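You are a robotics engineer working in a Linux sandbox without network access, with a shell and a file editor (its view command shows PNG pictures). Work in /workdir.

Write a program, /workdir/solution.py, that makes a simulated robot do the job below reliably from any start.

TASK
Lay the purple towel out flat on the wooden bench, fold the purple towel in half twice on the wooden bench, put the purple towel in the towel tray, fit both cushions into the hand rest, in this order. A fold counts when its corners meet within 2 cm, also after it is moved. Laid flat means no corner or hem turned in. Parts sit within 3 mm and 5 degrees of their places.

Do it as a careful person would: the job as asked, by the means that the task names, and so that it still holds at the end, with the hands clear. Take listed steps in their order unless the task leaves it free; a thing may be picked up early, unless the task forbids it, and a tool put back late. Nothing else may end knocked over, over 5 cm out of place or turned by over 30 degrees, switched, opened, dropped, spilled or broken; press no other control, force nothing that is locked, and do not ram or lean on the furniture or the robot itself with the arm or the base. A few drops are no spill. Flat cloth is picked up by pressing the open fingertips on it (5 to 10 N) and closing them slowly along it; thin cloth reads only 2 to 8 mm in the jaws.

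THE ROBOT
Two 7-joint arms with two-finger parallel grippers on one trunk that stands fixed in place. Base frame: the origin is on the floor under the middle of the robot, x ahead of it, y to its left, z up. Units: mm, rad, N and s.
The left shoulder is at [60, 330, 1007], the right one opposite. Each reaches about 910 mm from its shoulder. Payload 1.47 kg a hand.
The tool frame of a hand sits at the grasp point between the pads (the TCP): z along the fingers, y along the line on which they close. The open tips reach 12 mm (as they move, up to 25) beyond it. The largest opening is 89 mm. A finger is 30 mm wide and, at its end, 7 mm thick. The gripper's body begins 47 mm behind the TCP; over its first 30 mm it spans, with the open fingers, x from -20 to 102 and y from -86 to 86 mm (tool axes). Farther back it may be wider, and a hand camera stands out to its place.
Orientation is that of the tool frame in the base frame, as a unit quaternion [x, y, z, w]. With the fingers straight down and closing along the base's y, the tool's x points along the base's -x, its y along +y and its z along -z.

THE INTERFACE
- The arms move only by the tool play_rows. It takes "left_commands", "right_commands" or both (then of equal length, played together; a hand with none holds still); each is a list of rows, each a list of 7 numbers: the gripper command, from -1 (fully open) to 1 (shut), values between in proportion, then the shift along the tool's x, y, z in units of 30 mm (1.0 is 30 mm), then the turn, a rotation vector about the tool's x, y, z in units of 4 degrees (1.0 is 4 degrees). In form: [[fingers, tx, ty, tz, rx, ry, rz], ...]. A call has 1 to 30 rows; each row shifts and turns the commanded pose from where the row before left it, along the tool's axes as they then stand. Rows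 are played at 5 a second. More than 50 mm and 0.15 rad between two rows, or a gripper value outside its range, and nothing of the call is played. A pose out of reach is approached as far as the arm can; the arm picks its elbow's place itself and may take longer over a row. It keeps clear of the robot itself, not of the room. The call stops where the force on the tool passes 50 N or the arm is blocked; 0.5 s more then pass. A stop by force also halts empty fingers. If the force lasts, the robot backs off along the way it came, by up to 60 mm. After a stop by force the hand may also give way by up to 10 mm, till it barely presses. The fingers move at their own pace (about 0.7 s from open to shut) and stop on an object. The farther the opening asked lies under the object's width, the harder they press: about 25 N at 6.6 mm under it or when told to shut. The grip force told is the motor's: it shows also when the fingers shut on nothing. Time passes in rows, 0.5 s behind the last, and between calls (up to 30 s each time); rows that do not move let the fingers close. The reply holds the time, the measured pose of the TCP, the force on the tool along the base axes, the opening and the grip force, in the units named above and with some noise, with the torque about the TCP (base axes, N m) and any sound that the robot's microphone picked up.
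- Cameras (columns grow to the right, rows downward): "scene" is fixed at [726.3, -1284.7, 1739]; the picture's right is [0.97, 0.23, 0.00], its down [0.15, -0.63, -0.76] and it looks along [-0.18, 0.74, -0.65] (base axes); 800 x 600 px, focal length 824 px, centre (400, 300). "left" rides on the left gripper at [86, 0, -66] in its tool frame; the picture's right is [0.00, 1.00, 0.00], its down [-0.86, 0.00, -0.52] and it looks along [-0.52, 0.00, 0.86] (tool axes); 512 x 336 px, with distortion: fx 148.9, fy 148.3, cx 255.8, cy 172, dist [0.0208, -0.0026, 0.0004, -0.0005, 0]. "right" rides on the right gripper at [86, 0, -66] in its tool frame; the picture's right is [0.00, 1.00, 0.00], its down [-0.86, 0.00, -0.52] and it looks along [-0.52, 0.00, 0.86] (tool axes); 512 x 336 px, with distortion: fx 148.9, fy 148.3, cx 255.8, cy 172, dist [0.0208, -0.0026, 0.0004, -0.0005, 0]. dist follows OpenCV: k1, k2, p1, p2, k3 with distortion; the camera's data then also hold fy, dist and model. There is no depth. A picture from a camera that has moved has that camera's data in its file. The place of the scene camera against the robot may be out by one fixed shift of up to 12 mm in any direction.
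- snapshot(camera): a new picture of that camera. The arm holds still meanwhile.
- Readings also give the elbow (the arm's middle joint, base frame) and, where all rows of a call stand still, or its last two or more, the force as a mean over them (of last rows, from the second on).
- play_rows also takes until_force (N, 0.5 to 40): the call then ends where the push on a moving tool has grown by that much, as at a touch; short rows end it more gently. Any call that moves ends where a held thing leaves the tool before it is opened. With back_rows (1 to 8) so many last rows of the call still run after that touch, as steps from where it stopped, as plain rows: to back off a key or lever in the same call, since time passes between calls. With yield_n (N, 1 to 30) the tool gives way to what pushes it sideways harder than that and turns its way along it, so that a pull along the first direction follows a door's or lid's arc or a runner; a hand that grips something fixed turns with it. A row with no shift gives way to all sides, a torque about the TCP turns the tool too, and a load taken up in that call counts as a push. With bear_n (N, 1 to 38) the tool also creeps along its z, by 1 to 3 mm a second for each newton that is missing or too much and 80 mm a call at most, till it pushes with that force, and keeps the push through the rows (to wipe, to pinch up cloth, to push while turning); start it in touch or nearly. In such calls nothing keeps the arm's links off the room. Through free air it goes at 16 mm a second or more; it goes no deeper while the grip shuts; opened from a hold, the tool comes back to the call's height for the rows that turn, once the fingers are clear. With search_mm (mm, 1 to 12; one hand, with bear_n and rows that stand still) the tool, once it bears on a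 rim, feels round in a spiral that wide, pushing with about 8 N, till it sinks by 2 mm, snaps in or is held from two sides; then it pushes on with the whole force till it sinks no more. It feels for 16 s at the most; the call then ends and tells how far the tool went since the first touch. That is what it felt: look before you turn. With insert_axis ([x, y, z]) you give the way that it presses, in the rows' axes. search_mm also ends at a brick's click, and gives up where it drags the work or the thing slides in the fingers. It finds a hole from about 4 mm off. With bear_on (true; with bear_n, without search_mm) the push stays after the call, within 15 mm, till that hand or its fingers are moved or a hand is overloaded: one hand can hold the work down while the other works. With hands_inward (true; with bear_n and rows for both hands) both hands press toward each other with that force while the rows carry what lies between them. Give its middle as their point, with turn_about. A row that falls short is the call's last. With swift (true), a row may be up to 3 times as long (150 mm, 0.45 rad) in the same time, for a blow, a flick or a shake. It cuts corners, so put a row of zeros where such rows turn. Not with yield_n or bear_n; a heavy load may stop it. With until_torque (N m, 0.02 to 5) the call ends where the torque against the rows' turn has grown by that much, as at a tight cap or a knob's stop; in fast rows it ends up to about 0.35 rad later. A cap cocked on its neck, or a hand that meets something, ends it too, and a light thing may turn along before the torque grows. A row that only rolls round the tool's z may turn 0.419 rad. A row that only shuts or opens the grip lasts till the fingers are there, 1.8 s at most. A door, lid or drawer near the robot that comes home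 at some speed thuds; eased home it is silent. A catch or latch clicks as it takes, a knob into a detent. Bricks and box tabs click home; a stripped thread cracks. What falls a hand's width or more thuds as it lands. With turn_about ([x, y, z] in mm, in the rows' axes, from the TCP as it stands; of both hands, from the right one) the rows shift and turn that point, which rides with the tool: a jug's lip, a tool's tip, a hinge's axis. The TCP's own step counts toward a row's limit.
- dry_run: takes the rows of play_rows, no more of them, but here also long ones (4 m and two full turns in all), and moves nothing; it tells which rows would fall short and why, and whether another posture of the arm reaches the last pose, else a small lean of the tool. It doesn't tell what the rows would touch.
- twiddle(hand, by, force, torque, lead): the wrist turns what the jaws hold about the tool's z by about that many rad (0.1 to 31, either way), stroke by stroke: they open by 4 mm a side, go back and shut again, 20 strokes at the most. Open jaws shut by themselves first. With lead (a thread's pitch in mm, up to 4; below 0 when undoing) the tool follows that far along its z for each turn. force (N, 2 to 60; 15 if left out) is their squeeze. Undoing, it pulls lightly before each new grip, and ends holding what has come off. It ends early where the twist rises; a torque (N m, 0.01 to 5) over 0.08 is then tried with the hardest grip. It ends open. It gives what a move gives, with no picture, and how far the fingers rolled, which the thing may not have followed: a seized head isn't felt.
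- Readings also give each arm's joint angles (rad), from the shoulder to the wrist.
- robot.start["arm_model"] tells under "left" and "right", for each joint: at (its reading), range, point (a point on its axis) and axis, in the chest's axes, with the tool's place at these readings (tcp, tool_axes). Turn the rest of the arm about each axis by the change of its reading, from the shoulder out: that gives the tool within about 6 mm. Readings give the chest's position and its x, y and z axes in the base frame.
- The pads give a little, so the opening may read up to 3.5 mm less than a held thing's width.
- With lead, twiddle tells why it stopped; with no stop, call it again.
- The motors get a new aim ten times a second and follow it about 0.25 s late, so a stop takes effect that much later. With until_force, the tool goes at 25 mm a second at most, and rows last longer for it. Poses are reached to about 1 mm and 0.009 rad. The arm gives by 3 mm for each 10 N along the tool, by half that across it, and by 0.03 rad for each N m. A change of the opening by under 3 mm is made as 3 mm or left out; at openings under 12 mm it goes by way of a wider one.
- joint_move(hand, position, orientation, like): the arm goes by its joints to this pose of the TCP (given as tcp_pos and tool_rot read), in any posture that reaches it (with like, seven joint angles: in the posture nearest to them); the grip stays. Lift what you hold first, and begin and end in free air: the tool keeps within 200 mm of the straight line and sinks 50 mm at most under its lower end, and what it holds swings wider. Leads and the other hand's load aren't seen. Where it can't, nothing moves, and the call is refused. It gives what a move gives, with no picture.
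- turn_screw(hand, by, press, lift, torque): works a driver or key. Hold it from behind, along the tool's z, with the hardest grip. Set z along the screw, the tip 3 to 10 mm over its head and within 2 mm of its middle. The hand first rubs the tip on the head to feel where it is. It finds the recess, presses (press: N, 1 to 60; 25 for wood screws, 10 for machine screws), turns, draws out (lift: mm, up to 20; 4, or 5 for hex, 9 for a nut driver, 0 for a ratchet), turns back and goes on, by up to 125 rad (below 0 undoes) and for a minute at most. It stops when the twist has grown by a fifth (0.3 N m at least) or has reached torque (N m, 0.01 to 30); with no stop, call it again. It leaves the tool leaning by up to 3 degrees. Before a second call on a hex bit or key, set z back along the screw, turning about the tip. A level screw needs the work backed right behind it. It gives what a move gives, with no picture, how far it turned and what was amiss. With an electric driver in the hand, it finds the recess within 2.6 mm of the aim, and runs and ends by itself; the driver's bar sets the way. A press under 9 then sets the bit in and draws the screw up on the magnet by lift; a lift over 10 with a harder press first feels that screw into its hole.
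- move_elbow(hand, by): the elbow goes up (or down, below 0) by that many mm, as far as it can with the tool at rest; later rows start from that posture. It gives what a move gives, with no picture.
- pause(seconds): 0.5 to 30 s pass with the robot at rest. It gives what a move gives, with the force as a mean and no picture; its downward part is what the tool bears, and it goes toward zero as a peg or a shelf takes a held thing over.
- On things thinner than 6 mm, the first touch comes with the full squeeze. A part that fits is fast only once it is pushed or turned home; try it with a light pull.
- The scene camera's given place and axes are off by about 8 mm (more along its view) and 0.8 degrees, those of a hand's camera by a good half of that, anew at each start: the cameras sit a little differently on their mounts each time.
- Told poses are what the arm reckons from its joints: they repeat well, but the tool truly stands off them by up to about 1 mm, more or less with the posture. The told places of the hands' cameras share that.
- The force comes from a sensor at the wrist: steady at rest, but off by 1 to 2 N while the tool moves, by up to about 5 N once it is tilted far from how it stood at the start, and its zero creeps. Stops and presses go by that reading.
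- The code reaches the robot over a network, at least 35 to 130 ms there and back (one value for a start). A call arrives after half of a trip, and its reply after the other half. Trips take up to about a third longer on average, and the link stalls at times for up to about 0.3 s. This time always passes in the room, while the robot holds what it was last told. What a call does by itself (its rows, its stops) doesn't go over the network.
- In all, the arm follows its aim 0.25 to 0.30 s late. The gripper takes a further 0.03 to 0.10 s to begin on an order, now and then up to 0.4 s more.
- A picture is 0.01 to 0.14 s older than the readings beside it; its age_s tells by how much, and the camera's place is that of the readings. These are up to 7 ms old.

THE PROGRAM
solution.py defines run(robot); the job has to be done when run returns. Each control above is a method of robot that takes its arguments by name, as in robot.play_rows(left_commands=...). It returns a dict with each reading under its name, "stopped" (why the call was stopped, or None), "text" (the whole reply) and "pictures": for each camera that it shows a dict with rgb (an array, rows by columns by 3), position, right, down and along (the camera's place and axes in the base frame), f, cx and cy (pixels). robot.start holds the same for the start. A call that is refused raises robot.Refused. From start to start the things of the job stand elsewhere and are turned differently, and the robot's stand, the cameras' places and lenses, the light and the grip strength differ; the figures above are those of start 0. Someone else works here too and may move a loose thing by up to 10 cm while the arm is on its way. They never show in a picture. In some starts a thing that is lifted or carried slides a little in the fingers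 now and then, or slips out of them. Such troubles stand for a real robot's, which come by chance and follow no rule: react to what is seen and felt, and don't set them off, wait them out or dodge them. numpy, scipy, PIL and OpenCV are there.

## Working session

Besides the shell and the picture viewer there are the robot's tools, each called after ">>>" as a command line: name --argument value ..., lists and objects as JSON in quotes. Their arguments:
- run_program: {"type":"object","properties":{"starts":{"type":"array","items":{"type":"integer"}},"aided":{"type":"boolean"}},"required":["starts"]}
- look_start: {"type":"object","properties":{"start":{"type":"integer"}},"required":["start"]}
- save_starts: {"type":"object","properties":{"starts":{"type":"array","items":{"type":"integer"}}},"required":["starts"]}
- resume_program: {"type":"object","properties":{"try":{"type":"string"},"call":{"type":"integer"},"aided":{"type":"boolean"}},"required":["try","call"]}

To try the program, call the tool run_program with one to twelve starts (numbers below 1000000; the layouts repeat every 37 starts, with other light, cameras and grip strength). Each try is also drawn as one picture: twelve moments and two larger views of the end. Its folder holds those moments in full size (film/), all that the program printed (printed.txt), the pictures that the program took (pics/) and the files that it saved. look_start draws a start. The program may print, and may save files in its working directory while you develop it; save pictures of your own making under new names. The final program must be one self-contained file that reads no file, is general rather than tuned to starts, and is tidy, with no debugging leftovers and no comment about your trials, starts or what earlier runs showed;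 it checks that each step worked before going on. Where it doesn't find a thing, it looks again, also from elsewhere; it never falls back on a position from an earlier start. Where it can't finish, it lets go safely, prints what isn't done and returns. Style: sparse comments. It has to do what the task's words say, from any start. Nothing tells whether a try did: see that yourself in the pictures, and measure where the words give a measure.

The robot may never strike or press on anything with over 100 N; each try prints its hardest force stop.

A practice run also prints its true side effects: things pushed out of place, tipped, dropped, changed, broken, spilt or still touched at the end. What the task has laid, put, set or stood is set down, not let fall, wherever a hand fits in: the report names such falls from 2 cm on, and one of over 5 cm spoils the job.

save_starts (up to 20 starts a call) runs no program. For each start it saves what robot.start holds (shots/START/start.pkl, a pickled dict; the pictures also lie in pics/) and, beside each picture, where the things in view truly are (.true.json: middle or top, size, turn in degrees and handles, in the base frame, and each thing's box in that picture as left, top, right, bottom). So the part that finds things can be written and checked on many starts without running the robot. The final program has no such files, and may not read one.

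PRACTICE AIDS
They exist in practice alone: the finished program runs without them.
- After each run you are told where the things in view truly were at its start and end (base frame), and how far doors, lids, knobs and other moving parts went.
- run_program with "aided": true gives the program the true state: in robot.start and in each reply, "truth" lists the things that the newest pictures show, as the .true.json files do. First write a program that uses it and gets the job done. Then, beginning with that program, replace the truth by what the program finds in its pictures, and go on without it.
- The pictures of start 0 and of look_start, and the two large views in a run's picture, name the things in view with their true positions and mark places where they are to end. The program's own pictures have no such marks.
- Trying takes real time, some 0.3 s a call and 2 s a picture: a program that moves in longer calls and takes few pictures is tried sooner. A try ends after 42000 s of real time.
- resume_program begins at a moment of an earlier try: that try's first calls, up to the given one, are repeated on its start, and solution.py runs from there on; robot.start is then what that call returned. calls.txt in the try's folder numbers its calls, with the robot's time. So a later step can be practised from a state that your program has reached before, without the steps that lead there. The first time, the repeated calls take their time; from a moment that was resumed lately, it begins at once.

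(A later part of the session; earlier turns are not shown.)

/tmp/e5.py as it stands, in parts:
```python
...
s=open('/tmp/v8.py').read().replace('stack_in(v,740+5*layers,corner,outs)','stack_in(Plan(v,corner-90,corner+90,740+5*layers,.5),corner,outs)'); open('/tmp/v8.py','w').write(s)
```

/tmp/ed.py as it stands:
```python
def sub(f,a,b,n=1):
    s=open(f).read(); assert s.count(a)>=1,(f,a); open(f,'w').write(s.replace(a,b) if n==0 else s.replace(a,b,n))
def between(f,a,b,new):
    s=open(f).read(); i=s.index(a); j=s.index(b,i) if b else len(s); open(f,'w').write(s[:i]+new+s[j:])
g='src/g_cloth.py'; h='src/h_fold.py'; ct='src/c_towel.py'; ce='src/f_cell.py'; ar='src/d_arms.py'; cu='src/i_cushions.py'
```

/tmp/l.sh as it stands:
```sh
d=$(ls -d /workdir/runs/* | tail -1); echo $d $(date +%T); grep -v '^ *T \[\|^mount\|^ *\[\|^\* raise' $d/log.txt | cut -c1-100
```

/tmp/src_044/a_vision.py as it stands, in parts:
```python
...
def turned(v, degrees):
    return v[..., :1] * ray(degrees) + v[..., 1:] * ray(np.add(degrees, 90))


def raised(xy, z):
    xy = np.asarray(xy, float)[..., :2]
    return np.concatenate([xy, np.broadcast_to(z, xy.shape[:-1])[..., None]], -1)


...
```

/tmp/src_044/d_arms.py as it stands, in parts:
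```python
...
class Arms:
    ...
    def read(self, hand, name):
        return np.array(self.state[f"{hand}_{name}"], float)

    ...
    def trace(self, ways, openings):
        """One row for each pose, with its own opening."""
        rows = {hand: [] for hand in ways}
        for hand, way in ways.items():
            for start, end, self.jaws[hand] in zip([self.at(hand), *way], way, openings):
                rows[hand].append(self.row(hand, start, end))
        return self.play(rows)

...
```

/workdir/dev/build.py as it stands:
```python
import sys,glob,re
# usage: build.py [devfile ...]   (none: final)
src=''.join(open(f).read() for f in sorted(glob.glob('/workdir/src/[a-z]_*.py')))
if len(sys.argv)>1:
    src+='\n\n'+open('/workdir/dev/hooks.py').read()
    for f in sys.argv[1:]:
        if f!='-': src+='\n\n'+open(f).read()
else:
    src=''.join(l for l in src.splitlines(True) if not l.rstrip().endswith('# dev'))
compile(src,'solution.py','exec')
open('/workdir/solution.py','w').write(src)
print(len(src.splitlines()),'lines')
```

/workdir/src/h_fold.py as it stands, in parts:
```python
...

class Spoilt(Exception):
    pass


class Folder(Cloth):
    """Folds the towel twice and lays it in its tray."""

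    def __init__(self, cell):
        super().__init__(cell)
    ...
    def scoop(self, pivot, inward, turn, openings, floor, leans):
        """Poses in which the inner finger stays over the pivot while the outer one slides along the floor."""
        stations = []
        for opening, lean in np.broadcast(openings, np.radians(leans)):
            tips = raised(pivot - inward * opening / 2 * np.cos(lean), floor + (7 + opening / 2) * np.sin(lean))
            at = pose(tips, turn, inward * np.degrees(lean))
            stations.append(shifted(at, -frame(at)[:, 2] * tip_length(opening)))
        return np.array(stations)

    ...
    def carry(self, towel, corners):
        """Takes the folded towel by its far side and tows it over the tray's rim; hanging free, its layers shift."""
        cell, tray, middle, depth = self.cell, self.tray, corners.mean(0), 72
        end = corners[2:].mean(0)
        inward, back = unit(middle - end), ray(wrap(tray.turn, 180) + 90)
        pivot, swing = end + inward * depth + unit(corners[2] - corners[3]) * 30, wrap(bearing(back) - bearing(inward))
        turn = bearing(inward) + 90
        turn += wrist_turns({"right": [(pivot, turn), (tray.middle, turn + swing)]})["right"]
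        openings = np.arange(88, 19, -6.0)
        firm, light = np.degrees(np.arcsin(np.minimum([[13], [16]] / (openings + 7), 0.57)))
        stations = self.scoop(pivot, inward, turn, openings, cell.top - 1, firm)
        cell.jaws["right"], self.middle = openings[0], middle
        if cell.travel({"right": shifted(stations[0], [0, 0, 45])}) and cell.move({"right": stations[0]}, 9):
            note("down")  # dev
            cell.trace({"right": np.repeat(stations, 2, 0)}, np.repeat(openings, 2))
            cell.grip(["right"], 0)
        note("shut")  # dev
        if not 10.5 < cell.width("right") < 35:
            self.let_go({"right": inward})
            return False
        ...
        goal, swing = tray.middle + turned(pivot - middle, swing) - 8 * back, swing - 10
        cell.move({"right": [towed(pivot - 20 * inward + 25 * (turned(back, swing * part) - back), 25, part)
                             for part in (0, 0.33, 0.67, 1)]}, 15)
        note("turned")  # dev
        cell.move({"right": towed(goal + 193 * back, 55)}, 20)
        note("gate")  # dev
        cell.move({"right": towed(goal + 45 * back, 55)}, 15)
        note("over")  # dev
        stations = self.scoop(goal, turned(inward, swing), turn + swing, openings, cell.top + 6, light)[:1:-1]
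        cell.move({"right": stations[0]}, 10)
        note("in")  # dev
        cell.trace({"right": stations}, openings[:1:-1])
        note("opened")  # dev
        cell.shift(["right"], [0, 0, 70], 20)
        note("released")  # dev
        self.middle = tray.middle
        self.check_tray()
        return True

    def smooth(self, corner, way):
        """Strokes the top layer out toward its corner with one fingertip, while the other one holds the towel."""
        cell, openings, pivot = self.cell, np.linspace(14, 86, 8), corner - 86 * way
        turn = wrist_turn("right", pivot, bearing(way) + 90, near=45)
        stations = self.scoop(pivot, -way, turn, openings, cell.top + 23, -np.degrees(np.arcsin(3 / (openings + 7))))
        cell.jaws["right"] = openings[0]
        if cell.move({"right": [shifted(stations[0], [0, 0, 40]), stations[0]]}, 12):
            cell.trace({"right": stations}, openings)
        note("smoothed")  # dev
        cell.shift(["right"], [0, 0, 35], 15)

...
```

```bash
sh /tmp/l.sh; cd /workdir; python3 - <<'E'
import glob
from PIL import Image,ImageDraw
fs=[glob.glob('/workdir/runs/%s_start109/s*_%s.png'%(r,t))[0] for t in ('shut','gate') for r in ('053','054','057','058')]
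W=Image.new('RGB',(1600,640))
for i,f in enumerate(fs):
    im=Image.open(f).convert('RGB').crop((35,40,135,120)).resize((400,320),Image.LANCZOS); ImageDraw.Draw(im).text((3,3),f[14:],fill='red'); W.paste(im,(400*(i%4),320*(i//4)))
W.save('/workdir/view/a.png')
E
```

```text
/workdir/runs/058_start109 18:42:11
bump=9, aside=38
R down     D 10 u[ -7.   8. -10.] v[ 2. -5.  3.] z[ 3.  9. 18. 27.] w88.9 F[-0.7 -0.6  2.6] [535.4 -
R shut     D 13 u[ -7.   9. -13.] v[ 2. -5.  1.] z[ 3.  9. 17. 30.] w14.4 F[-1.8  0.2  4.9] [510.4 -
R turned   D 24 u[ -6.   6. -19.] v[ 5. -6. 15.] z[ 3.  9. 15. 24.] w13.3 F[-0.6  0.2 -0.5] [ 535.  
R gate     D 25 u[ -5.   7. -17.] v[ 7. -3. 16.] z[ 3.  7. 13. 17.] w13.3 F[-0.2  0.2 -0.7] [ 356.  
R over     D 30 u[ -5.   6. -18.] v[ 9. -4. 20.] z[ 7. 11. 16. 20.] w13.3 F[-0.5  0.  -1. ] [ 361.  
R released D 27 u[ -6.   3. -21.] v[ 5. -7. 13.] z[ 7. 14. 18. 27.] w75.7 F[-0.5  0.  -0.1] [ 356.5 
```

View /workdir/view/a.png

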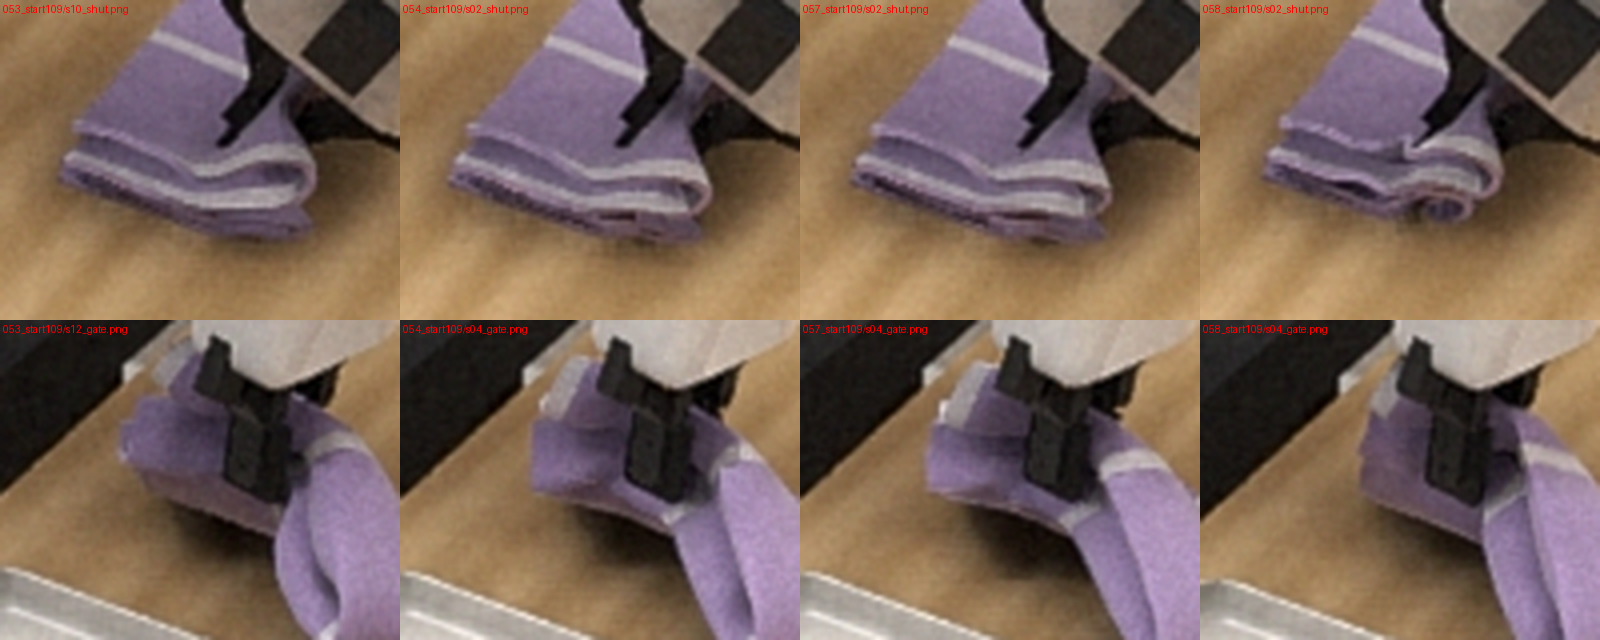

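```bash
cd /workdir && python3 - <<'E'
exec(open('/tmp/ed.py').read())
sub(h,'''class Spoilt(Exception):
    pass
''','''class Spoilt(Exception):
    pass


def lean_for(step, openings):
    """The hand's lean at which the inner fingertip stands this much higher than the outer one."""
    return np.degrees(np.arcsin(np.minimum(step / (openings + 7), 0.57)))
''')
sub(h,'''        for opening, lean in np.broadcast(openings, np.radians(leans)):
            tips = raised(pivot - inward * opening / 2 * np.cos(lean), floor + (7 + opening / 2) * np.sin(lean))
''','''        for opening, level, lean in np.broadcast(openings, floor, np.radians(leans)):
            tips = raised(pivot - inward * opening / 2 * np.cos(lean), level + (7 + opening / 2) * np.sin(lean))
''')
sub(h,'''        firm, light = np.degrees(np.arcsin(np.minimum([[13], [16]] / (openings + 7), 0.57)))
        stations = self.scoop(pivot, inward, turn, openings, cell.top - 1, firm)
''','''        # The outer finger rises a little on its way, so that the lower crease rides up into the jaws as well.
        rise = np.interp(openings, [30, 50, 68], [0, 9, 0])
        stations = self.scoop(pivot, inward, turn, openings, cell.top - 1 + rise, lean_for(13 - rise, openings))
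''')
sub(h,'''        stations = self.scoop(goal, turned(inward, swing), turn + swing, openings, cell.top + 6, light)[:1:-1]
''','''        openings = openings[:1:-1]
        stations = self.scoop(goal, turned(inward, swing), turn + swing, openings, cell.top + 6, lean_for(16, openings))
''')
sub(h,'cell.trace({"right": stations}, openings[:1:-1])','cell.trace({"right": stations}, openings)')
sub(h,'-np.degrees(np.arcsin(3 / (openings + 7))))','lean_for(-3, openings))')
E
sed -n '/def carry/,/def stow/p' src/h_fold.py | grep -v '# dev$'; awk 'length>120 && !/# dev$/' src/*.py; cat dev/e26.py
```

```text
    def carry(self, towel, corners):
        """Takes the folded towel by its far side and tows it over the tray's rim; hanging free, its layers shift."""
        cell, tray, middle, depth = self.cell, self.tray, corners.mean(0), 72
        end = corners[2:].mean(0)
        inward, back = unit(middle - end), ray(wrap(tray.turn, 180) + 90)
        pivot, swing = end + inward * depth + unit(corners[2] - corners[3]) * 30, wrap(bearing(back) - bearing(inward))
        turn = bearing(inward) + 90
        turn += wrist_turns({"right": [(pivot, turn), (tray.middle, turn + swing)]})["right"]
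        openings = np.arange(88, 19, -6.0)
        # The outer finger rises a little on its way, so that the lower crease rides up into the jaws as well.
        rise = np.interp(openings, [30, 50, 68], [0, 9, 0])
        stations = self.scoop(pivot, inward, turn, openings, cell.top - 1 + rise, lean_for(13 - rise, openings))
        cell.jaws["right"], self.middle = openings[0], middle
        if cell.travel({"right": shifted(stations[0], [0, 0, 45])}) and cell.move({"right": stations[0]}, 9):
            cell.trace({"right": np.repeat(stations, 2, 0)}, np.repeat(openings, 2))
            cell.grip(["right"], 0)
        if not 10.5 < cell.width("right") < 35:
            self.let_go({"right": inward})
            return False

        def towed(place, height, part=1.0):
            # The layers stay put as long as the bend at the fingertips stays the same.
            lean = 25 - np.degrees(np.arcsin((height - 8) / (150 - depth)))
            return cell.over(place, height, turn + swing * part, lean * turned(inward, swing * part))

        goal, swing = tray.middle + turned(pivot - middle, swing) - 8 * back, swing - 10
        cell.move({"right": [towed(pivot - 20 * inward + 25 * (turned(back, swing * part) - back), 25, part)
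                             for part in (0, 0.33, 0.67, 1)]}, 15)
        cell.move({"right": towed(goal + 193 * back, 55)}, 20)
        cell.move({"right": towed(goal + 45 * back, 55)}, 15)
        openings = openings[:1:-1]
        stations = self.scoop(goal, turned(inward, swing), turn + swing, openings, cell.top + 6, lean_for(16, openings))
        cell.move({"right": stations[0]}, 10)
        cell.trace({"right": stations}, openings)
        cell.shift(["right"], [0, 0, 70], 20)
        self.middle = tray.middle
        self.check_tray()
        return True

    def smooth(self, corner, way):
        """Strokes the top layer out toward its corner with one fingertip, while the other one holds the towel."""
        cell, openings, pivot = self.cell, np.linspace(14, 86, 8), corner - 86 * way
        turn = wrist_turn("right", pivot, bearing(way) + 90, near=45)
        stations = self.scoop(pivot, -way, turn, openings, cell.top + 23, lean_for(-3, openings))
        cell.jaws["right"] = openings[0]
        if cell.move({"right": [shifted(stations[0], [0, 0, 40]), stations[0]]}, 12):
            cell.trace({"right": stations}, openings)
        cell.shift(["right"], [0, 0, 35], 15)

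    def check_tray(self):
        """The towel has to lie inside the tray with its corners together; a top layer that crept back is smoothed."""
        for smoothed in (False, True):
            self.tray = tray = self.cell.locate(tray_in, "towel tray", 300, self.tray.middle)[0]
            towel, outs = self.look(4), ray(wrap(tray.turn, 180) + np.array([180, 90]))
            if (np.abs(tray.own(towel.line)) > TRAY[:2] / 2 - 4).any():
                break
            corner = towel.quad()[0][0] + 15 * outs[0]
            plan = self.peer("right", 125, corner, 4)
            outer, top = stack_in(plan, corner, outs)
            # A layer that stops well short of the long hem shows only farther in, and a small step hardly at all.
            farther = np.subtract(*layer_ends(plan, corner, outs, 0, top[1] - 25))
            stagger = np.maximum(outer - top, (max(farther, 8), 0))
            excess = norm(stagger / (17.5, 14))
            if excess <= 1:
                return
            if smoothed or excess > 1.7:
                break
            self.smooth(corner + (top - (16, 20)) @ outs, unit(stagger ** 2 @ outs))
        raise Spoilt

    def stow(self):
_carry = Folder.carry
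def trial(self, towel, corners):
    DEV['carry'] = 1; log('V', P.get('depth'), '')
    try:
        return _carry(self, towel, corners)
    except Spoilt:
        if ONCE: raise Unfinished('once')
        raise
    finally:
        DEV['carry'] = 0
Folder.carry = trial
_look = Cloth.look
def timed(self, *a):
    if self.cell.state['time_s'] > LIMIT and not DEV.get('carry') and not (a and a[0] > 1): raise Unfinished('time')
    return _look(self, *a)
Cloth.look = timed
_fit = Fitter.fit
def fit(self):
    if CUSHIONS: P['things'] = 1; _fit(self); log('FITTED')
Fitter.fit = fit
_run = run
def run(robot):
    try:
        _run(robot)
    except Exception:
        log(traceback.format_exc())
    note('end')
LIMIT, ONCE, CUSHIONS = 170, True, False
P["depth"] = (72, 78)[START % 2]
```

```bash
cd /workdir && cat dev/e26.py && cat src/h_fold.py && cat src/z_run.py
```

```text
_carry = Folder.carry
def trial(self, towel, corners):
    DEV['carry'] = 1; log('V', P.get('depth'), '')
    try:
        return _carry(self, towel, corners)
    except Spoilt:
        if ONCE: raise Unfinished('once')
        raise
    finally:
        DEV['carry'] = 0
Folder.carry = trial
_look = Cloth.look
def timed(self, *a):
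    if self.cell.state['time_s'] > LIMIT and not DEV.get('carry') and not (a and a[0] > 1): raise Unfinished('time')
    return _look(self, *a)
Cloth.look = timed
_fit = Fitter.fit
def fit(self):
    if CUSHIONS: P['things'] = 1; _fit(self); log('FITTED')
Fitter.fit = fit
_run = run
def run(robot):
    try:
        _run(robot)
    except Exception:
        log(traceback.format_exc())
    note('end')
LIMIT, ONCE, CUSHIONS = 170, True, False
P["depth"] = (72, 78)[START % 2]


# For no, one and two folds: the outline's size, its leeway, how far it may stray from straight, and the least fill.
SHAPES = [((LONG - 4, SHORT - 1), (15, 11), 8.5, 0.965),
          ((LONG + 2, 136), (18, 17), 12, 0.9),
          ((203, 143), (16, 16), 13, 0.85)]


class Spoilt(Exception):
    pass


def lean_for(step, openings):
    """The hand's lean at which the inner fingertip stands this much higher than the outer one."""
    return np.degrees(np.arcsin(np.minimum(step / (openings + 7), 0.57)))


class Folder(Cloth):
    """Folds the towel twice and lays it in its tray."""

    def __init__(self, cell):
        super().__init__(cell)
        self.overhang = 0.0

    def peer(self, hand, turn, corner, layers, ahead=0):
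        """Looks straight down on a stack of corners from close by."""
        cell = self.cell
        cell.move({hand: pose(raised(corner + (ahead - LENS[0]) * ray(turn), cell.top + 85), turn)})
        return Plan(cell.picture(hand), corner - 90, corner + 90, cell.top + 5 * layers, 0.5)

    def scoop(self, pivot, inward, turn, openings, floor, leans):
        """Poses in which the inner finger stays over the pivot while the outer one slides along the floor."""
        stations = []
        for opening, level, lean in np.broadcast(openings, floor, np.radians(leans)):
            tips = raised(pivot - inward * opening / 2 * np.cos(lean), level + (7 + opening / 2) * np.sin(lean))
            at = pose(tips, turn, inward * np.degrees(lean))
            stations.append(shifted(at, -frame(at)[:, 2] * tip_length(opening)))
        return np.array(stations)

    def fold(self, grips, layers, aim):
        """Carries each corner in an arc to its mate; grips gives corner, mate and the lifted hem's way for each hand.

        Over the mates the hands look again, and aim turns what they see into better mates and goals.
        """
        cell, bites, outs, goals = self.cell, {}, {}, {}
        # The second fold stops a little short of the hem, so that the lower half still shows for the check.
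        depth, inset, short, clear = ((36, 18, 0, 10), (46, 30, 3, 3))[layers - 1]
        for hand, (corner, mate, hem) in grips.items():
            bite = bites[hand] = Bite(corner + hem * inset, unit(mate - corner), depth, 2 * (layers - 1))
            bite.turn = wrist_turn(hand, bite.spot, bite.turn, near=bearing(-hem) if len(grips) == 2 else None)
            outs[hand] = np.array([bite.still, -hem])
            goals[hand] = mate - (44, inset + short) @ outs[hand]
        if not self.pinch(bites, layers):
            return False

        def room(hand, lean):
            way = bites[hand].still
            return slack(hand, cell.over(goals[hand] + 44 * way, 25, 0, -way * lean))

        def station(hand, angle):
            bite, span = bites[hand], goals[hand] - bites[hand].spot
            height = 0.4 * norm(span) * np.sin(angle) + 3 * layers + (3.5 * layers + 3 + clear) * angle / np.pi
            spot = bite.spot + span * (1 - np.cos(angle)) / 2
            return cell.over(spot, height, bite.turn, bite.still * lean * min(np.cos(angle), 0))

        lean = next((lean for lean in range(22, 0, -2) if all(room(hand, lean) > 2 for hand in grips)), 0)
        note("lean", lean)  # dev
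        mates = {hand: mate for hand, (_, mate, _) in grips.items()}
        for angles in (np.linspace(22.5, 180, 8), [160, 180], [160, 180]):
            cell.move({hand: [station(hand, angle) for angle in np.radians(angles)] for hand in grips}, 30)
            note("down")  # dev
            if not self.holds(grips):
                break
            before, (mates, goals) = goals, aim({hand: cell.picture(hand) for hand in grips}, mates, outs, goals)
            if layers == 2: keep("d%03d_2l" % DEV["calls"], (DEV["pic"], DEV["truth"], cell.mount["left"], grips["left"][1], outs["left"], before["left"]))  # dev
            note("mate", mates, [goals[hand] - before[hand] for hand in grips])  # dev
            if all(norm(goals[hand] - before[hand]) < 7 for hand in grips):
                break
        cell.move({hand: station(hand, np.pi) for hand in grips}, 5)
        note("drawn")  # dev
        openings, floor = np.arange(8 + 5 * layers, depth + 10 + 10 * layers, 7.0), cell.top + 6 * layers + clear
        cell.trace({hand: self.scoop(goals[hand] - 2 * layers * b.still, -b.still, b.turn, openings, floor, lean)
                    for hand, b in bites.items()}, openings)
        note("opened")  # dev
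        cell.move({hand: pose(cell.at(hand)[:3] + raised(8 * b.still, 75), b.turn) for hand, b in bites.items()}, 20)
        note("released")  # dev
        for hand, bite in bites.items():
            self.check_fold(hand, bite.turn, mates[hand], outs[hand], layers)
        return True

    def check_fold(self, hand, turn, mate, outs, layers):
        """The corners have to meet; the lowest is hidden by now, but it was seen before it was covered."""
        if layers == 1:
            outs, bottom, limit, ahead = outs[::-1], (0, 0), (19, 17), 0
        else:
            bottom, limit, ahead = (-self.overhang, 0), (18, 25), 28
        outer, top = stack_in(self.peer(hand, turn, mate, 2 * layers, ahead), mate, outs)
        keep("k%03d_%d%s" % (DEV["calls"], 2 * layers, hand[0]), (DEV["pic"], DEV["truth"], self.cell.mount[hand], mate, outs))  # dev
        note("check", hand, 2 * layers, outer - top, outer - bottom)  # dev
        if norm((outer - np.minimum(top, bottom)) / limit) > 1:
            raise Spoilt
        if hand == "right":
            self.overhang = max(outer[0], 0)

    def fold_forward(self, towel, corners):
        near_left, near_right, far_right, far_left = corners

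        def aim(views, mates, outs, goals):
            mates = {hand: corner_in(views[hand], self.cell.top + 5, mates[hand], outs[hand]) for hand in HANDS}
            middle, way = sum(mates.values()) / 2, bearing(mates["left"] - mates["right"]) - 90
            # The next fold pushes the upper layer out at its end, so that layer is laid a little to the right.
            spots = {"left": np.array([38, LONG / 2 - 24.5]), "right": np.array([32, 9.5 - LONG / 2])}
            return mates, {hand: middle + turned(spots[hand], way) for hand in HANDS}

        hem = unit(far_right - far_left)
        self.middle = (corners.mean(0) + corners[:2].mean(0)) / 2
        return self.fold({"left": (far_left, near_left, hem), "right": (far_right, near_right, -hem)}, 1, aim)

    def fold_across(self, towel, corners):
        near_left, near_right, far_right, far_left = corners
        stripe = FIRST_STRIPE[towel.white(near_left, far_left) > towel.white(near_right, far_right)]

        def aim(views, mates, outs, goals):
            view, goal, (ahead, aside) = views["left"], goals["left"], outs["left"]
            reach = hem_reach(cloth_near(view, self.cell.top + 11, near_right, outs["left"]), 0, -30)
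            mate = near_right + ahead * (reach if abs(reach) < 34 else -13)
            # How much cloth the pinch has taken up varies; the first stripe behind it tells.
            plan = Plan(view, goal - 100, goal + 100, self.cell.top + 23, 0.5)
            gap = stripe_in(plan, goal + 8 * aside, -ahead, stripe - 54, stripe - 8)
            note("stripe", stripe, gap, reach)  # dev
            taken = stripe + 7 - gap if gap else 35
            return {"left": mate}, {"left": goal + ahead * ((mate - goal) @ ahead - taken)}

        self.middle = (corners.mean(0) + corners[1:3].mean(0)) / 2
        return self.fold({"left": (near_left, near_right, unit(far_left - near_left))}, 2, aim)

    def carry(self, towel, corners):
        """Takes the folded towel by its far side and tows it over the tray's rim; hanging free, its layers shift."""
        cell, tray, middle, depth = self.cell, self.tray, corners.mean(0), 72
        end = corners[2:].mean(0)
        inward, back = unit(middle - end), ray(wrap(tray.turn, 180) + 90)
        pivot, swing = end + inward * depth + unit(corners[2] - corners[3]) * 30, wrap(bearing(back) - bearing(inward))
        turn = bearing(inward) + 90
        turn += wrist_turns({"right": [(pivot, turn), (tray.middle, turn + swing)]})["right"]
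        openings = np.arange(88, 19, -6.0)
        # The outer finger rises a little on its way, so that the lower crease rides up into the jaws as well.
        rise = np.interp(openings, [30, 50, 68], [0, 9, 0])
        stations = self.scoop(pivot, inward, turn, openings, cell.top - 1 + rise, lean_for(13 - rise, openings))
        cell.jaws["right"], self.middle = openings[0], middle
        if cell.travel({"right": shifted(stations[0], [0, 0, 45])}) and cell.move({"right": stations[0]}, 9):
            note("down")  # dev
            cell.trace({"right": np.repeat(stations, 2, 0)}, np.repeat(openings, 2))
            cell.grip(["right"], 0)
        note("shut")  # dev
        if not 10.5 < cell.width("right") < 35:
            self.let_go({"right": inward})
            return False

        def towed(place, height, part=1.0):
            # The layers stay put as long as the bend at the fingertips stays the same.
            lean = 25 - np.degrees(np.arcsin((height - 8) / (150 - depth)))
            return cell.over(place, height, turn + swing * part, lean * turned(inward, swing * part))

        goal, swing = tray.middle + turned(pivot - middle, swing) - 8 * back, swing - 10
        cell.move({"right": [towed(pivot - 20 * inward + 25 * (turned(back, swing * part) - back), 25, part)
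                             for part in (0, 0.33, 0.67, 1)]}, 15)
        note("turned")  # dev
        cell.move({"right": towed(goal + 193 * back, 55)}, 20)
        note("gate")  # dev
        cell.move({"right": towed(goal + 45 * back, 55)}, 15)
        note("over")  # dev
        openings = openings[:1:-1]
        stations = self.scoop(goal, turned(inward, swing), turn + swing, openings, cell.top + 6, lean_for(16, openings))
        cell.move({"right": stations[0]}, 10)
        note("in")  # dev
        cell.trace({"right": stations}, openings)
        note("opened")  # dev
        cell.shift(["right"], [0, 0, 70], 20)
        note("released")  # dev
        self.middle = tray.middle
        self.check_tray()
        return True

    def smooth(self, corner, way):
        """Strokes the top layer out toward its corner with one fingertip, while the other one holds the towel."""
        cell, openings, pivot = self.cell, np.linspace(14, 86, 8), corner - 86 * way
        turn = wrist_turn("right", pivot, bearing(way) + 90, near=45)
        stations = self.scoop(pivot, -way, turn, openings, cell.top + 23, lean_for(-3, openings))
        cell.jaws["right"] = openings[0]
        if cell.move({"right": [shifted(stations[0], [0, 0, 40]), stations[0]]}, 12):
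            cell.trace({"right": stations}, openings)
        note("smoothed")  # dev
        cell.shift(["right"], [0, 0, 35], 15)

    def check_tray(self):
        """The towel has to lie inside the tray with its corners together; a top layer that crept back is smoothed."""
        for smoothed in (False, True):
            self.tray = tray = self.cell.locate(tray_in, "towel tray", 300, self.tray.middle)[0]
            keep_pic("tray")  # dev
            towel, outs = self.look(4), ray(wrap(tray.turn, 180) + np.array([180, 90]))
            note("inside", np.abs(tray.own(towel.line)).max(0) - TRAY[:2] / 2, tray.own(towel.middle))  # dev
            if (np.abs(tray.own(towel.line)) > TRAY[:2] / 2 - 4).any():
                break
            corner = towel.quad()[0][0] + 15 * outs[0]
            plan = self.peer("right", 125, corner, 4)
            outer, top = stack_in(plan, corner, outs)
            # A layer that stops well short of the long hem shows only farther in, and a small step hardly at all.
            farther = np.subtract(*layer_ends(plan, corner, outs, 0, top[1] - 25))
            stagger = np.maximum(outer - top, (max(farther, 8), 0))
            keep("k%03d_4r" % DEV["calls"], (DEV["pic"], DEV["truth"], self.cell.mount["right"], corner, outs))  # dev
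            note("check", "right", 4, outer - top, farther)  # dev
            excess = norm(stagger / (17.5, 14))
            if excess <= 1:
                return
            if smoothed or excess > 1.7:
                break
            self.smooth(corner + (top - (16, 20)) @ outs, unit(stagger ** 2 @ outs))
        raise Spoilt

    def stow(self):
        """Looks, then takes the next step that the towel's shape allows; a spoilt fold is opened again."""
        steps, done = (self.fold_forward, self.fold_across, self.carry), 0
        for _ in range(110):
            if done == 2:
                self.tray = self.cell.locate(tray_in, "towel tray", 330, self.tray and self.tray.middle)[0]
            towel = self.look(2 ** done)
            corners = towel.shaped(*SHAPES[done])
            try:
                if corners is not None:
                    done += steps[done](towel, corners)
                elif done:
                    raise Spoilt
                else:
                    self.open_up(towel)
            except Spoilt:
                note("spoilt", done)  # dev
                done, self.loose = 0, ray(135 if self.in_tray(self.middle) else -135)
            if done == len(steps):
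                return self.tray
        raise Unfinished("the towel would not lie evenly")


def run(robot):
    cell = Cell(robot)
    undone = ["the towel is not folded twice and in its tray", "the cushions are not both in the hand rest"]
    try:
        cell.survey()
        tray = Folder(cell).stow()
        undone.pop(0)
        Fitter(cell, tray).fit()
    except (Unfinished, robot.Refused) as reason:
        print(f"Stopped ({reason}): {', and '.join(undone)}.")
    cell.withdraw()
```

```bash
cd /workdir && sed -i '$d' dev/e26.py && sed -i 's/range(110)/range(120)/' src/h_fold.py && python3 dev/build.py && cp solution.py /tmp/solution_next.py && grep -n 'P\.\|DEV\|note\|keep_\|close_up' solution.py; awk 'length>120' solution.py | wc -l; wc -l solution.py; python3 dev/build.py dev/e26.py && python3 -c "import ast;ast.parse(open('solution.py').read())"
```

```text
1471 lines
0
1471 solution.py
1655 lines
```

>>> run_program --starts '[100,101,103,105,106,107,108,109,21,23,9,24]' --aided true

```text
start 100: the program ran to its end; ended at 252 s after 138 calls; force stops 0; side effects: none; picture: runs/059_start100/film.png
truly, at the start (base frame, mm): purple towel middle [491.0, 193.0, 762.0], its own corners [[408.0, 249.0, 743.0], [491.0, 139.0, 743.0], [605.0, 165.0, 744.0], [443.0, 269.0, 759.0]], 25% lying open; wooden bench top [680.0, -145.0, 740.0], turned 90.0 degrees; mani tray top [452.0, -517.0, 744.0], turned -91.0 degrees; hand rest middle [769.0, -447.0, 769.0], turned -94.0 degrees; cushion middle [644.0, -380.0, 756.0], turned 89.0 degrees; cushion middle [664.0, -575.0, 756.0], turned -77.0 degrees; towel tray middle [452.0, -517.0, 751.0], turned -91.0 degrees
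truly, at the end (base frame, mm): purple towel middle [449.0, -506.0, 758.0], its own corners [[344.0, -450.0, 762.0], [348.0, -452.0, 755.0], [354.0, -449.0, 747.0], [361.0, -453.0, 768.0]], 25% lying open; wooden bench top [680.0, -145.0, 740.0], turned 90.0 degrees; mani tray top [452.0, -517.0, 744.0], turned -91.0 degrees; hand rest middle [769.0, -447.0, 769.0], turned -94.0 degrees; cushion middle [644.0, -380.0, 756.0], turned 89.0 degrees; cushion middle [664.0, -575.0, 756.0], turned -77.0 degrees; towel tray middle [452.0, -517.0, 751.0], turned -91.0 degrees

start 101: the program ran to its end; ended at 279 s after 139 calls; force stops 0; side effects: none; picture: runs/059_start101/film.png
truly, at the start (base frame, mm): purple towel middle [401.0, 227.0, 762.0], its own corners [[353.0, 313.0, 743.0], [374.0, 174.0, 743.0], [492.0, 150.0, 747.0], [394.0, 318.0, 756.0]], 26% lying open; wooden bench top [630.0, -145.0, 740.0], turned 90.0 degrees; mani tray top [410.0, -501.0, 744.0], turned -90.0 degrees; hand rest middle [700.0, -429.0, 769.0], turned -88.0 degrees; cushion middle [609.0, -419.0, 756.0], turned -82.0 degrees; cushion middle [602.0, -587.0, 756.0], turned -77.0 degrees; towel tray middle [410.0, -501.0, 751.0], turned -90.0 degrees
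truly, at the end (base frame, mm): purple towel middle [405.0, -498.0, 758.0], its own corners [[322.0, -438.0, 768.0], [318.0, -429.0, 747.0], [312.0, -436.0, 752.0], [307.0, -434.0, 757.0]], 25% lying open; wooden bench top [630.0, -145.0, 740.0], turned 90.0 degrees; mani tray top [410.0, -501.0, 744.0], turned -90.0 degrees; hand rest middle [700.0, -429.0, 769.0], turned -88.0 degrees; cushion middle [609.0, -419.0, 756.0], turned -82.0 degrees; cushion middle [602.0, -587.0, 756.0], turned -77.0 degrees; towel tray middle [410.0, -501.0, 751.0], turned -90.0 degrees

start 103: the program ran to its end; ended at 264 s after 137 calls; force stops 0; side effects: none; picture: runs/059_start103/film.png
truly, at the start (base frame, mm): purple towel middle [389.0, 162.0, 761.0], its own corners [[299.0, 209.0, 743.0], [390.0, 106.0, 743.0], [503.0, 151.0, 743.0], [361.0, 313.0, 743.0]], 28% lying open; wooden bench top [680.0, -195.0, 740.0], turned 90.0 degrees; mani tray top [451.0, -533.0, 744.0], turned -85.0 degrees; hand rest middle [793.0, -510.0, 769.0], turned 49.0 degrees; cushion middle [646.0, -440.0, 756.0], turned -84.0 degrees; cushion middle [644.0, -642.0, 756.0], turned -86.0 degrees; towel tray middle [451.0, -533.0, 751.0], turned -85.0 degrees
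truly, at the end (base frame, mm): purple towel middle [448.0, -535.0, 758.0], its own corners [[348.0, -478.0, 760.0], [351.0, -477.0, 754.0], [351.0, -480.0, 748.0], [365.0, -476.0, 768.0]], 25% lying open; wooden bench top [680.0, -195.0, 740.0], turned 90.0 degrees; mani tray top [451.0, -533.0, 744.0], turned -85.0 degrees; hand rest middle [793.0, -510.0, 769.0], turned 49.0 degrees; cushion middle [646.0, -440.0, 756.0], turned -84.0 degrees; cushion middle [644.0, -642.0, 756.0], turned -86.0 degrees; towel tray middle [451.0, -533.0, 751.0], turned -85.0 degrees

start 105: the program ran to its end; ended at 253 s after 141 calls; force stops 0; side effects: none; picture: runs/059_start105/film.png
truly, at the start (base frame, mm): purple towel middle [431.0, 245.0, 762.0], its own corners [[365.0, 317.0, 743.0], [414.0, 191.0, 743.0], [535.0, 182.0, 748.0], [444.0, 394.0, 743.0]], 28% lying open; wooden bench top [630.0, -145.0, 740.0], turned 90.0 degrees; mani tray top [390.0, -513.0, 744.0], turned -100.0 degrees; hand rest middle [737.0, -399.0, 769.0], turned 79.0 degrees; cushion middle [605.0, -382.0, 756.0], turned -78.0 degrees; cushion middle [621.0, -576.0, 756.0], turned -63.0 degrees; towel tray middle [390.0, -513.0, 751.0], turned -100.0 degrees
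truly, at the end (base frame, mm): purple towel middle [384.0, -509.0, 758.0], its own corners [[298.0, -428.0, 758.0], [301.0, -435.0, 753.0], [304.0, -428.0, 747.0], [316.0, -433.0, 773.0]], 25% lying open; wooden bench top [630.0, -145.0, 740.0], turned 90.0 degrees; mani tray top [390.0, -513.0, 744.0], turned -100.0 degrees; hand rest middle [737.0, -399.0, 769.0], turned 79.0 degrees; cushion middle [605.0, -382.0, 756.0], turned -78.0 degrees; cushion middle [621.0, -576.0, 756.0], turned -63.0 degrees; towel tray middle [390.0, -513.0, 751.0], turned -100.0 degrees

start 106: the program ran to its end; ended at 293 s after 161 calls; force stops 0; side effects: none; picture: runs/059_start106/film.png
truly, at the start (base frame, mm): purple towel middle [445.0, 223.0, 763.0], its own corners [[393.0, 311.0, 743.0], [418.0, 172.0, 743.0], [539.0, 158.0, 746.0], [437.0, 313.0, 751.0]], 25% lying open; wooden bench top [630.0, -145.0, 740.0], turned 90.0 degrees; mani tray top [400.0, -490.0, 744.0], turned -90.0 degrees; hand rest middle [736.0, -522.0, 769.0], turned -9.0 degrees; cushion middle [603.0, -383.0, 756.0], turned 60.0 degrees; cushion middle [588.0, -552.0, 756.0], turned -93.0 degrees; towel tray middle [400.0, -490.0, 751.0], turned -90.0 degrees
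truly, at the end (base frame, mm): purple towel middle [390.0, -444.0, 760.0], its own corners [[331.0, -365.0, 800.0], [322.0, -387.0, 755.0], [314.0, -385.0, 763.0], [316.0, -369.0, 767.0]], 24% lying open; wooden bench top [630.0, -145.0, 740.0], turned 90.0 degrees; mani tray top [400.0, -490.0, 744.0], turned -90.0 degrees; hand rest middle [736.0, -522.0, 769.0], turned -9.0 degrees; cushion middle [603.0, -383.0, 756.0], turned 60.0 degrees; cushion middle [588.0, -552.0, 756.0], turned -93.0 degrees; towel tray middle [400.0, -490.0, 751.0], turned -90.0 degrees
Stopped (the towel tray is not in sight): the towel is not folded twice and in its tray, and the cushions are not both in the hand rest.

start 107: the program ran to its end; ended at 247 s after 131 calls; force stops 0; side effects: none; picture: runs/059_start107/film.png
truly, at the start (base frame, mm): purple towel middle [500.0, 375.0, 762.0], its own corners [[429.0, 444.0, 743.0], [489.0, 320.0, 743.0], [604.0, 308.0, 743.0], [468.0, 460.0, 748.0]], 26% lying open; wooden bench top [730.0, 5.0, 740.0], turned 90.0 degrees; mani tray top [506.0, -354.0, 744.0], turned -92.0 degrees; hand rest middle [838.0, -376.0, 769.0], turned 74.0 degrees; cushion middle [725.0, -272.0, 756.0], turned -95.0 degrees; cushion middle [719.0, -387.0, 756.0], turned -82.0 degrees; towel tray middle [506.0, -354.0, 751.0], turned -92.0 degrees
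truly, at the end (base frame, mm): purple towel middle [503.0, -350.0, 758.0], its own corners [[404.0, -288.0, 759.0], [408.0, -295.0, 753.0], [412.0, -290.0, 747.0], [418.0, -288.0, 769.0]], 25% lying open; wooden bench top [730.0, 5.0, 740.0], turned 90.0 degrees; mani tray top [506.0, -354.0, 744.0], turned -92.0 degrees; hand rest middle [838.0, -376.0, 769.0], turned 74.0 degrees; cushion middle [725.0, -272.0, 756.0], turned -95.0 degrees; cushion middle [719.0, -387.0, 756.0], turned -82.0 degrees; towel tray middle [506.0, -354.0, 751.0], turned -92.0 degrees

start 108: the program ran to its end; ended at 300 s after 159 calls; force stops 0; side effects: none; picture: runs/059_start108/film.png
truly, at the start (base frame, mm): purple towel middle [449.0, 349.0, 762.0], its own corners [[384.0, 421.0, 743.0], [432.0, 295.0, 743.0], [554.0, 284.0, 746.0], [462.0, 498.0, 743.0]], 28% lying open; wooden bench top [730.0, 5.0, 740.0], turned 90.0 degrees; mani tray top [485.0, -363.0, 744.0], turned -87.0 degrees; hand rest middle [838.0, -242.0, 769.0], turned 43.0 degrees; cushion middle [681.0, -250.0, 756.0], turned -109.0 degrees; cushion middle [713.0, -421.0, 756.0], turned -83.0 degrees; towel tray middle [485.0, -363.0, 751.0], turned -87.0 degrees
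truly, at the end (base frame, mm): purple towel middle [470.0, -322.0, 760.0], its own corners [[414.0, -241.0, 792.0], [409.0, -265.0, 746.0], [408.0, -265.0, 755.0], [409.0, -229.0, 769.0]], 25% lying open; wooden bench top [730.0, 5.0, 740.0], turned 90.0 degrees; mani tray top [485.0, -363.0, 744.0], turned -87.0 degrees; hand rest middle [838.0, -242.0, 769.0], turned 43.0 degrees; cushion middle [681.0, -250.0, 756.0], turned -109.0 degrees; cushion middle [713.0, -421.0, 756.0], turned -83.0 degrees; towel tray middle [485.0, -363.0, 751.0], turned -87.0 degrees
Stopped (the towel tray is not in sight): the towel is not folded twice and in its tray, and the cushions are not both in the hand rest.

start 109: the program ran to its end; ended at 287 s after 146 calls; force stops 0; side effects: none; picture: runs/059_start109/film.png
truly, at the start (base frame, mm): purple towel middle [380.0, 243.0, 762.0], its own corners [[303.0, 310.0, 743.0], [369.0, 189.0, 743.0], [483.0, 181.0, 743.0], [354.0, 322.0, 757.0]], 26% lying open; wooden bench top [630.0, -95.0, 740.0], turned 90.0 degrees; mani tray top [400.0, -450.0, 744.0], turned -88.0 degrees; hand rest middle [739.0, -498.0, 769.0], turned -163.0 degrees; cushion middle [605.0, -364.0, 756.0], turned -84.0 degrees; cushion middle [588.0, -482.0, 756.0], turned -86.0 degrees; towel tray middle [400.0, -450.0, 751.0], turned -88.0 degrees
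truly, at the end (base frame, mm): purple towel middle [386.0, -419.0, 758.0], its own corners [[310.0, -347.0, 768.0], [318.0, -351.0, 747.0], [311.0, -351.0, 754.0], [308.0, -350.0, 759.0]], 25% lying open; wooden bench top [630.0, -95.0, 740.0], turned 90.0 degrees; mani tray top [400.0, -450.0, 744.0], turned -88.0 degrees; hand rest middle [739.0, -498.0, 769.0], turned -163.0 degrees; cushion middle [605.0, -364.0, 756.0], turned -84.0 degrees; cushion middle [588.0, -482.0, 756.0], turned -86.0 degrees; towel tray middle [400.0, -450.0, 751.0], turned -88.0 degrees
Stopped (once): the towel is not folded twice and in its tray, and the cushions are not both in the hand rest.

start 21: the program ran to its end; ended at 258 s after 135 calls; force stops 0; side effects: none; picture: runs/059_start21/film.png
truly, at the start (base frame, mm): purple towel middle [428.0, 245.0, 762.0], its own corners [[357.0, 315.0, 743.0], [416.0, 191.0, 743.0], [533.0, 181.0, 743.0], [395.0, 330.0, 748.0]], 25% lying open; wooden bench top [630.0, -95.0, 740.0], turned 90.0 degrees; mani tray top [399.0, -468.0, 744.0], turned -81.0 degrees; hand rest middle [743.0, -492.0, 769.0], turned -164.0 degrees; cushion middle [622.0, -345.0, 756.0], turned -54.0 degrees; cushion middle [597.0, -520.0, 756.0], turned -86.0 degrees; towel tray middle [399.0, -468.0, 751.0], turned -81.0 degrees
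truly, at the end (base frame, mm): purple towel middle [378.0, -429.0, 759.0], its own corners [[286.0, -381.0, 762.0], [291.0, -381.0, 755.0], [303.0, -384.0, 747.0], [298.0, -367.0, 792.0]], 25% lying open; wooden bench top [630.0, -95.0, 740.0], turned 90.0 degrees; mani tray top [399.0, -468.0, 744.0], turned -81.0 degrees; hand rest middle [743.0, -492.0, 769.0], turned -164.0 degrees; cushion middle [622.0, -345.0, 756.0], turned -54.0 degrees; cushion middle [597.0, -520.0, 756.0], turned -86.0 degrees; towel tray middle [399.0, -468.0, 751.0], turned -81.0 degrees
Stopped (once): the towel is not folded twice and in its tray, and the cushions are not both in the hand rest.

start 23: the program ran to its end; ended at 180 s after 97 calls; force stops 0; side effects: none; picture: runs/059_start23/film.png
truly, at the start (base frame, mm): purple towel middle [426.0, 240.0, 763.0], its own corners [[365.0, 317.0, 743.0], [407.0, 186.0, 742.0], [525.0, 183.0, 743.0], [408.0, 331.0, 753.0]], 25% lying open; wooden bench top [630.0, -95.0, 740.0], turned 90.0 degrees; mani tray top [398.0, -441.0, 744.0], turned -94.0 degrees; hand rest middle [721.0, -521.0, 769.0], turned -95.0 degrees; cushion middle [590.0, -345.0, 756.0], turned -93.0 degrees; cushion middle [621.0, -476.0, 756.0], turned -95.0 degrees; towel tray middle [398.0, -441.0, 751.0], turned -94.0 degrees
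truly, at the end (base frame, mm): purple towel middle [487.0, -75.0, 752.0], its own corners [[417.0, -173.0, 751.0], [421.0, -166.0, 744.0], [415.0, -157.0, 743.0], [425.0, -159.0, 770.0]], 26% lying open; wooden bench top [630.0, -95.0, 740.0], turned 90.0 degrees; mani tray top [398.0, -441.0, 744.0], turned -94.0 degrees; hand rest middle [721.0, -521.0, 769.0], turned -95.0 degrees; cushion middle [590.0, -345.0, 756.0], turned -93.0 degrees; cushion middle [621.0, -476.0, 756.0], turned -95.0 degrees; towel tray middle [398.0, -441.0, 751.0], turned -94.0 degrees
Stopped (time): the towel is not folded twice and in its tray, and the cushions are not both in the hand rest.

start 9: the program ran to its end; ended at 186 s after 100 calls; force stops 0; side effects: none; picture: runs/059_start9/film.png
truly, at the start (base frame, mm): purple towel middle [481.0, 165.0, 761.0], its own corners [[418.0, 242.0, 743.0], [457.0, 109.0, 743.0], [576.0, 89.0, 743.0], [512.0, 314.0, 744.0]], 29% lying open; wooden bench top [730.0, -145.0, 740.0], turned 90.0 degrees; mani tray top [487.0, -515.0, 744.0], turned -93.0 degrees; hand rest middle [835.0, -424.0, 769.0], turned -178.0 degrees; cushion middle [689.0, -468.0, 756.0], turned -87.0 degrees; cushion middle [698.0, -580.0, 756.0], turned 22.0 degrees; towel tray middle [487.0, -515.0, 751.0], turned -93.0 degrees
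truly, at the end (base frame, mm): purple towel middle [483.0, -83.0, 753.0], its own corners [[415.0, -181.0, 756.0], [419.0, -177.0, 752.0], [414.0, -168.0, 743.0], [427.0, -166.0, 785.0]], 26% lying open; wooden bench top [730.0, -145.0, 740.0], turned 90.0 degrees; mani tray top [487.0, -515.0, 744.0], turned -93.0 degrees; hand rest middle [835.0, -424.0, 769.0], turned -178.0 degrees; cushion middle [689.0, -468.0, 756.0], turned -87.0 degrees; cushion middle [698.0, -580.0, 756.0], turned 22.0 degrees; towel tray middle [487.0, -515.0, 751.0], turned -93.0 degrees
Stopped (time): the towel is not folded twice and in its tray, and the cushions are not both in the hand rest.

start 24: the program ran to its end; ended at 236 s after 133 calls; force stops 0; side effects: none; picture: runs/059_start24/film.png
truly, at the start (base frame, mm): purple towel middle [452.0, 279.0, 763.0], its own corners [[380.0, 347.0, 743.0], [443.0, 226.0, 743.0], [558.0, 220.0, 743.0], [422.0, 364.0, 752.0]], 25% lying open; wooden bench top [680.0, -95.0, 740.0], turned 90.0 degrees; mani tray top [455.0, -467.0, 744.0], turned -93.0 degrees; hand rest middle [794.0, -458.0, 769.0], turned -71.0 degrees; cushion middle [650.0, -378.0, 756.0], turned -108.0 degrees; cushion middle [671.0, -515.0, 756.0], turned -108.0 degrees; towel tray middle [455.0, -467.0, 751.0], turned -93.0 degrees
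truly, at the end (base frame, mm): purple towel middle [449.0, -426.0, 759.0], its own corners [[367.0, -357.0, 763.0], [372.0, -359.0, 756.0], [377.0, -363.0, 747.0], [384.0, -350.0, 788.0]], 24% lying open; wooden bench top [680.0, -95.0, 740.0], turned 90.0 degrees; mani tray top [455.0, -467.0, 744.0], turned -93.0 degrees; hand rest middle [794.0, -458.0, 769.0], turned -71.0 degrees; cushion middle [650.0, -378.0, 756.0], turned -108.0 degrees; cushion middle [671.0, -515.0, 756.0], turned -108.0 degrees; towel tray middle [455.0, -467.0, 751.0], turned -93.0 degrees
Stopped (once): the towel is not folded twice and in its tray, and the cushions are not both in the hand rest.
```

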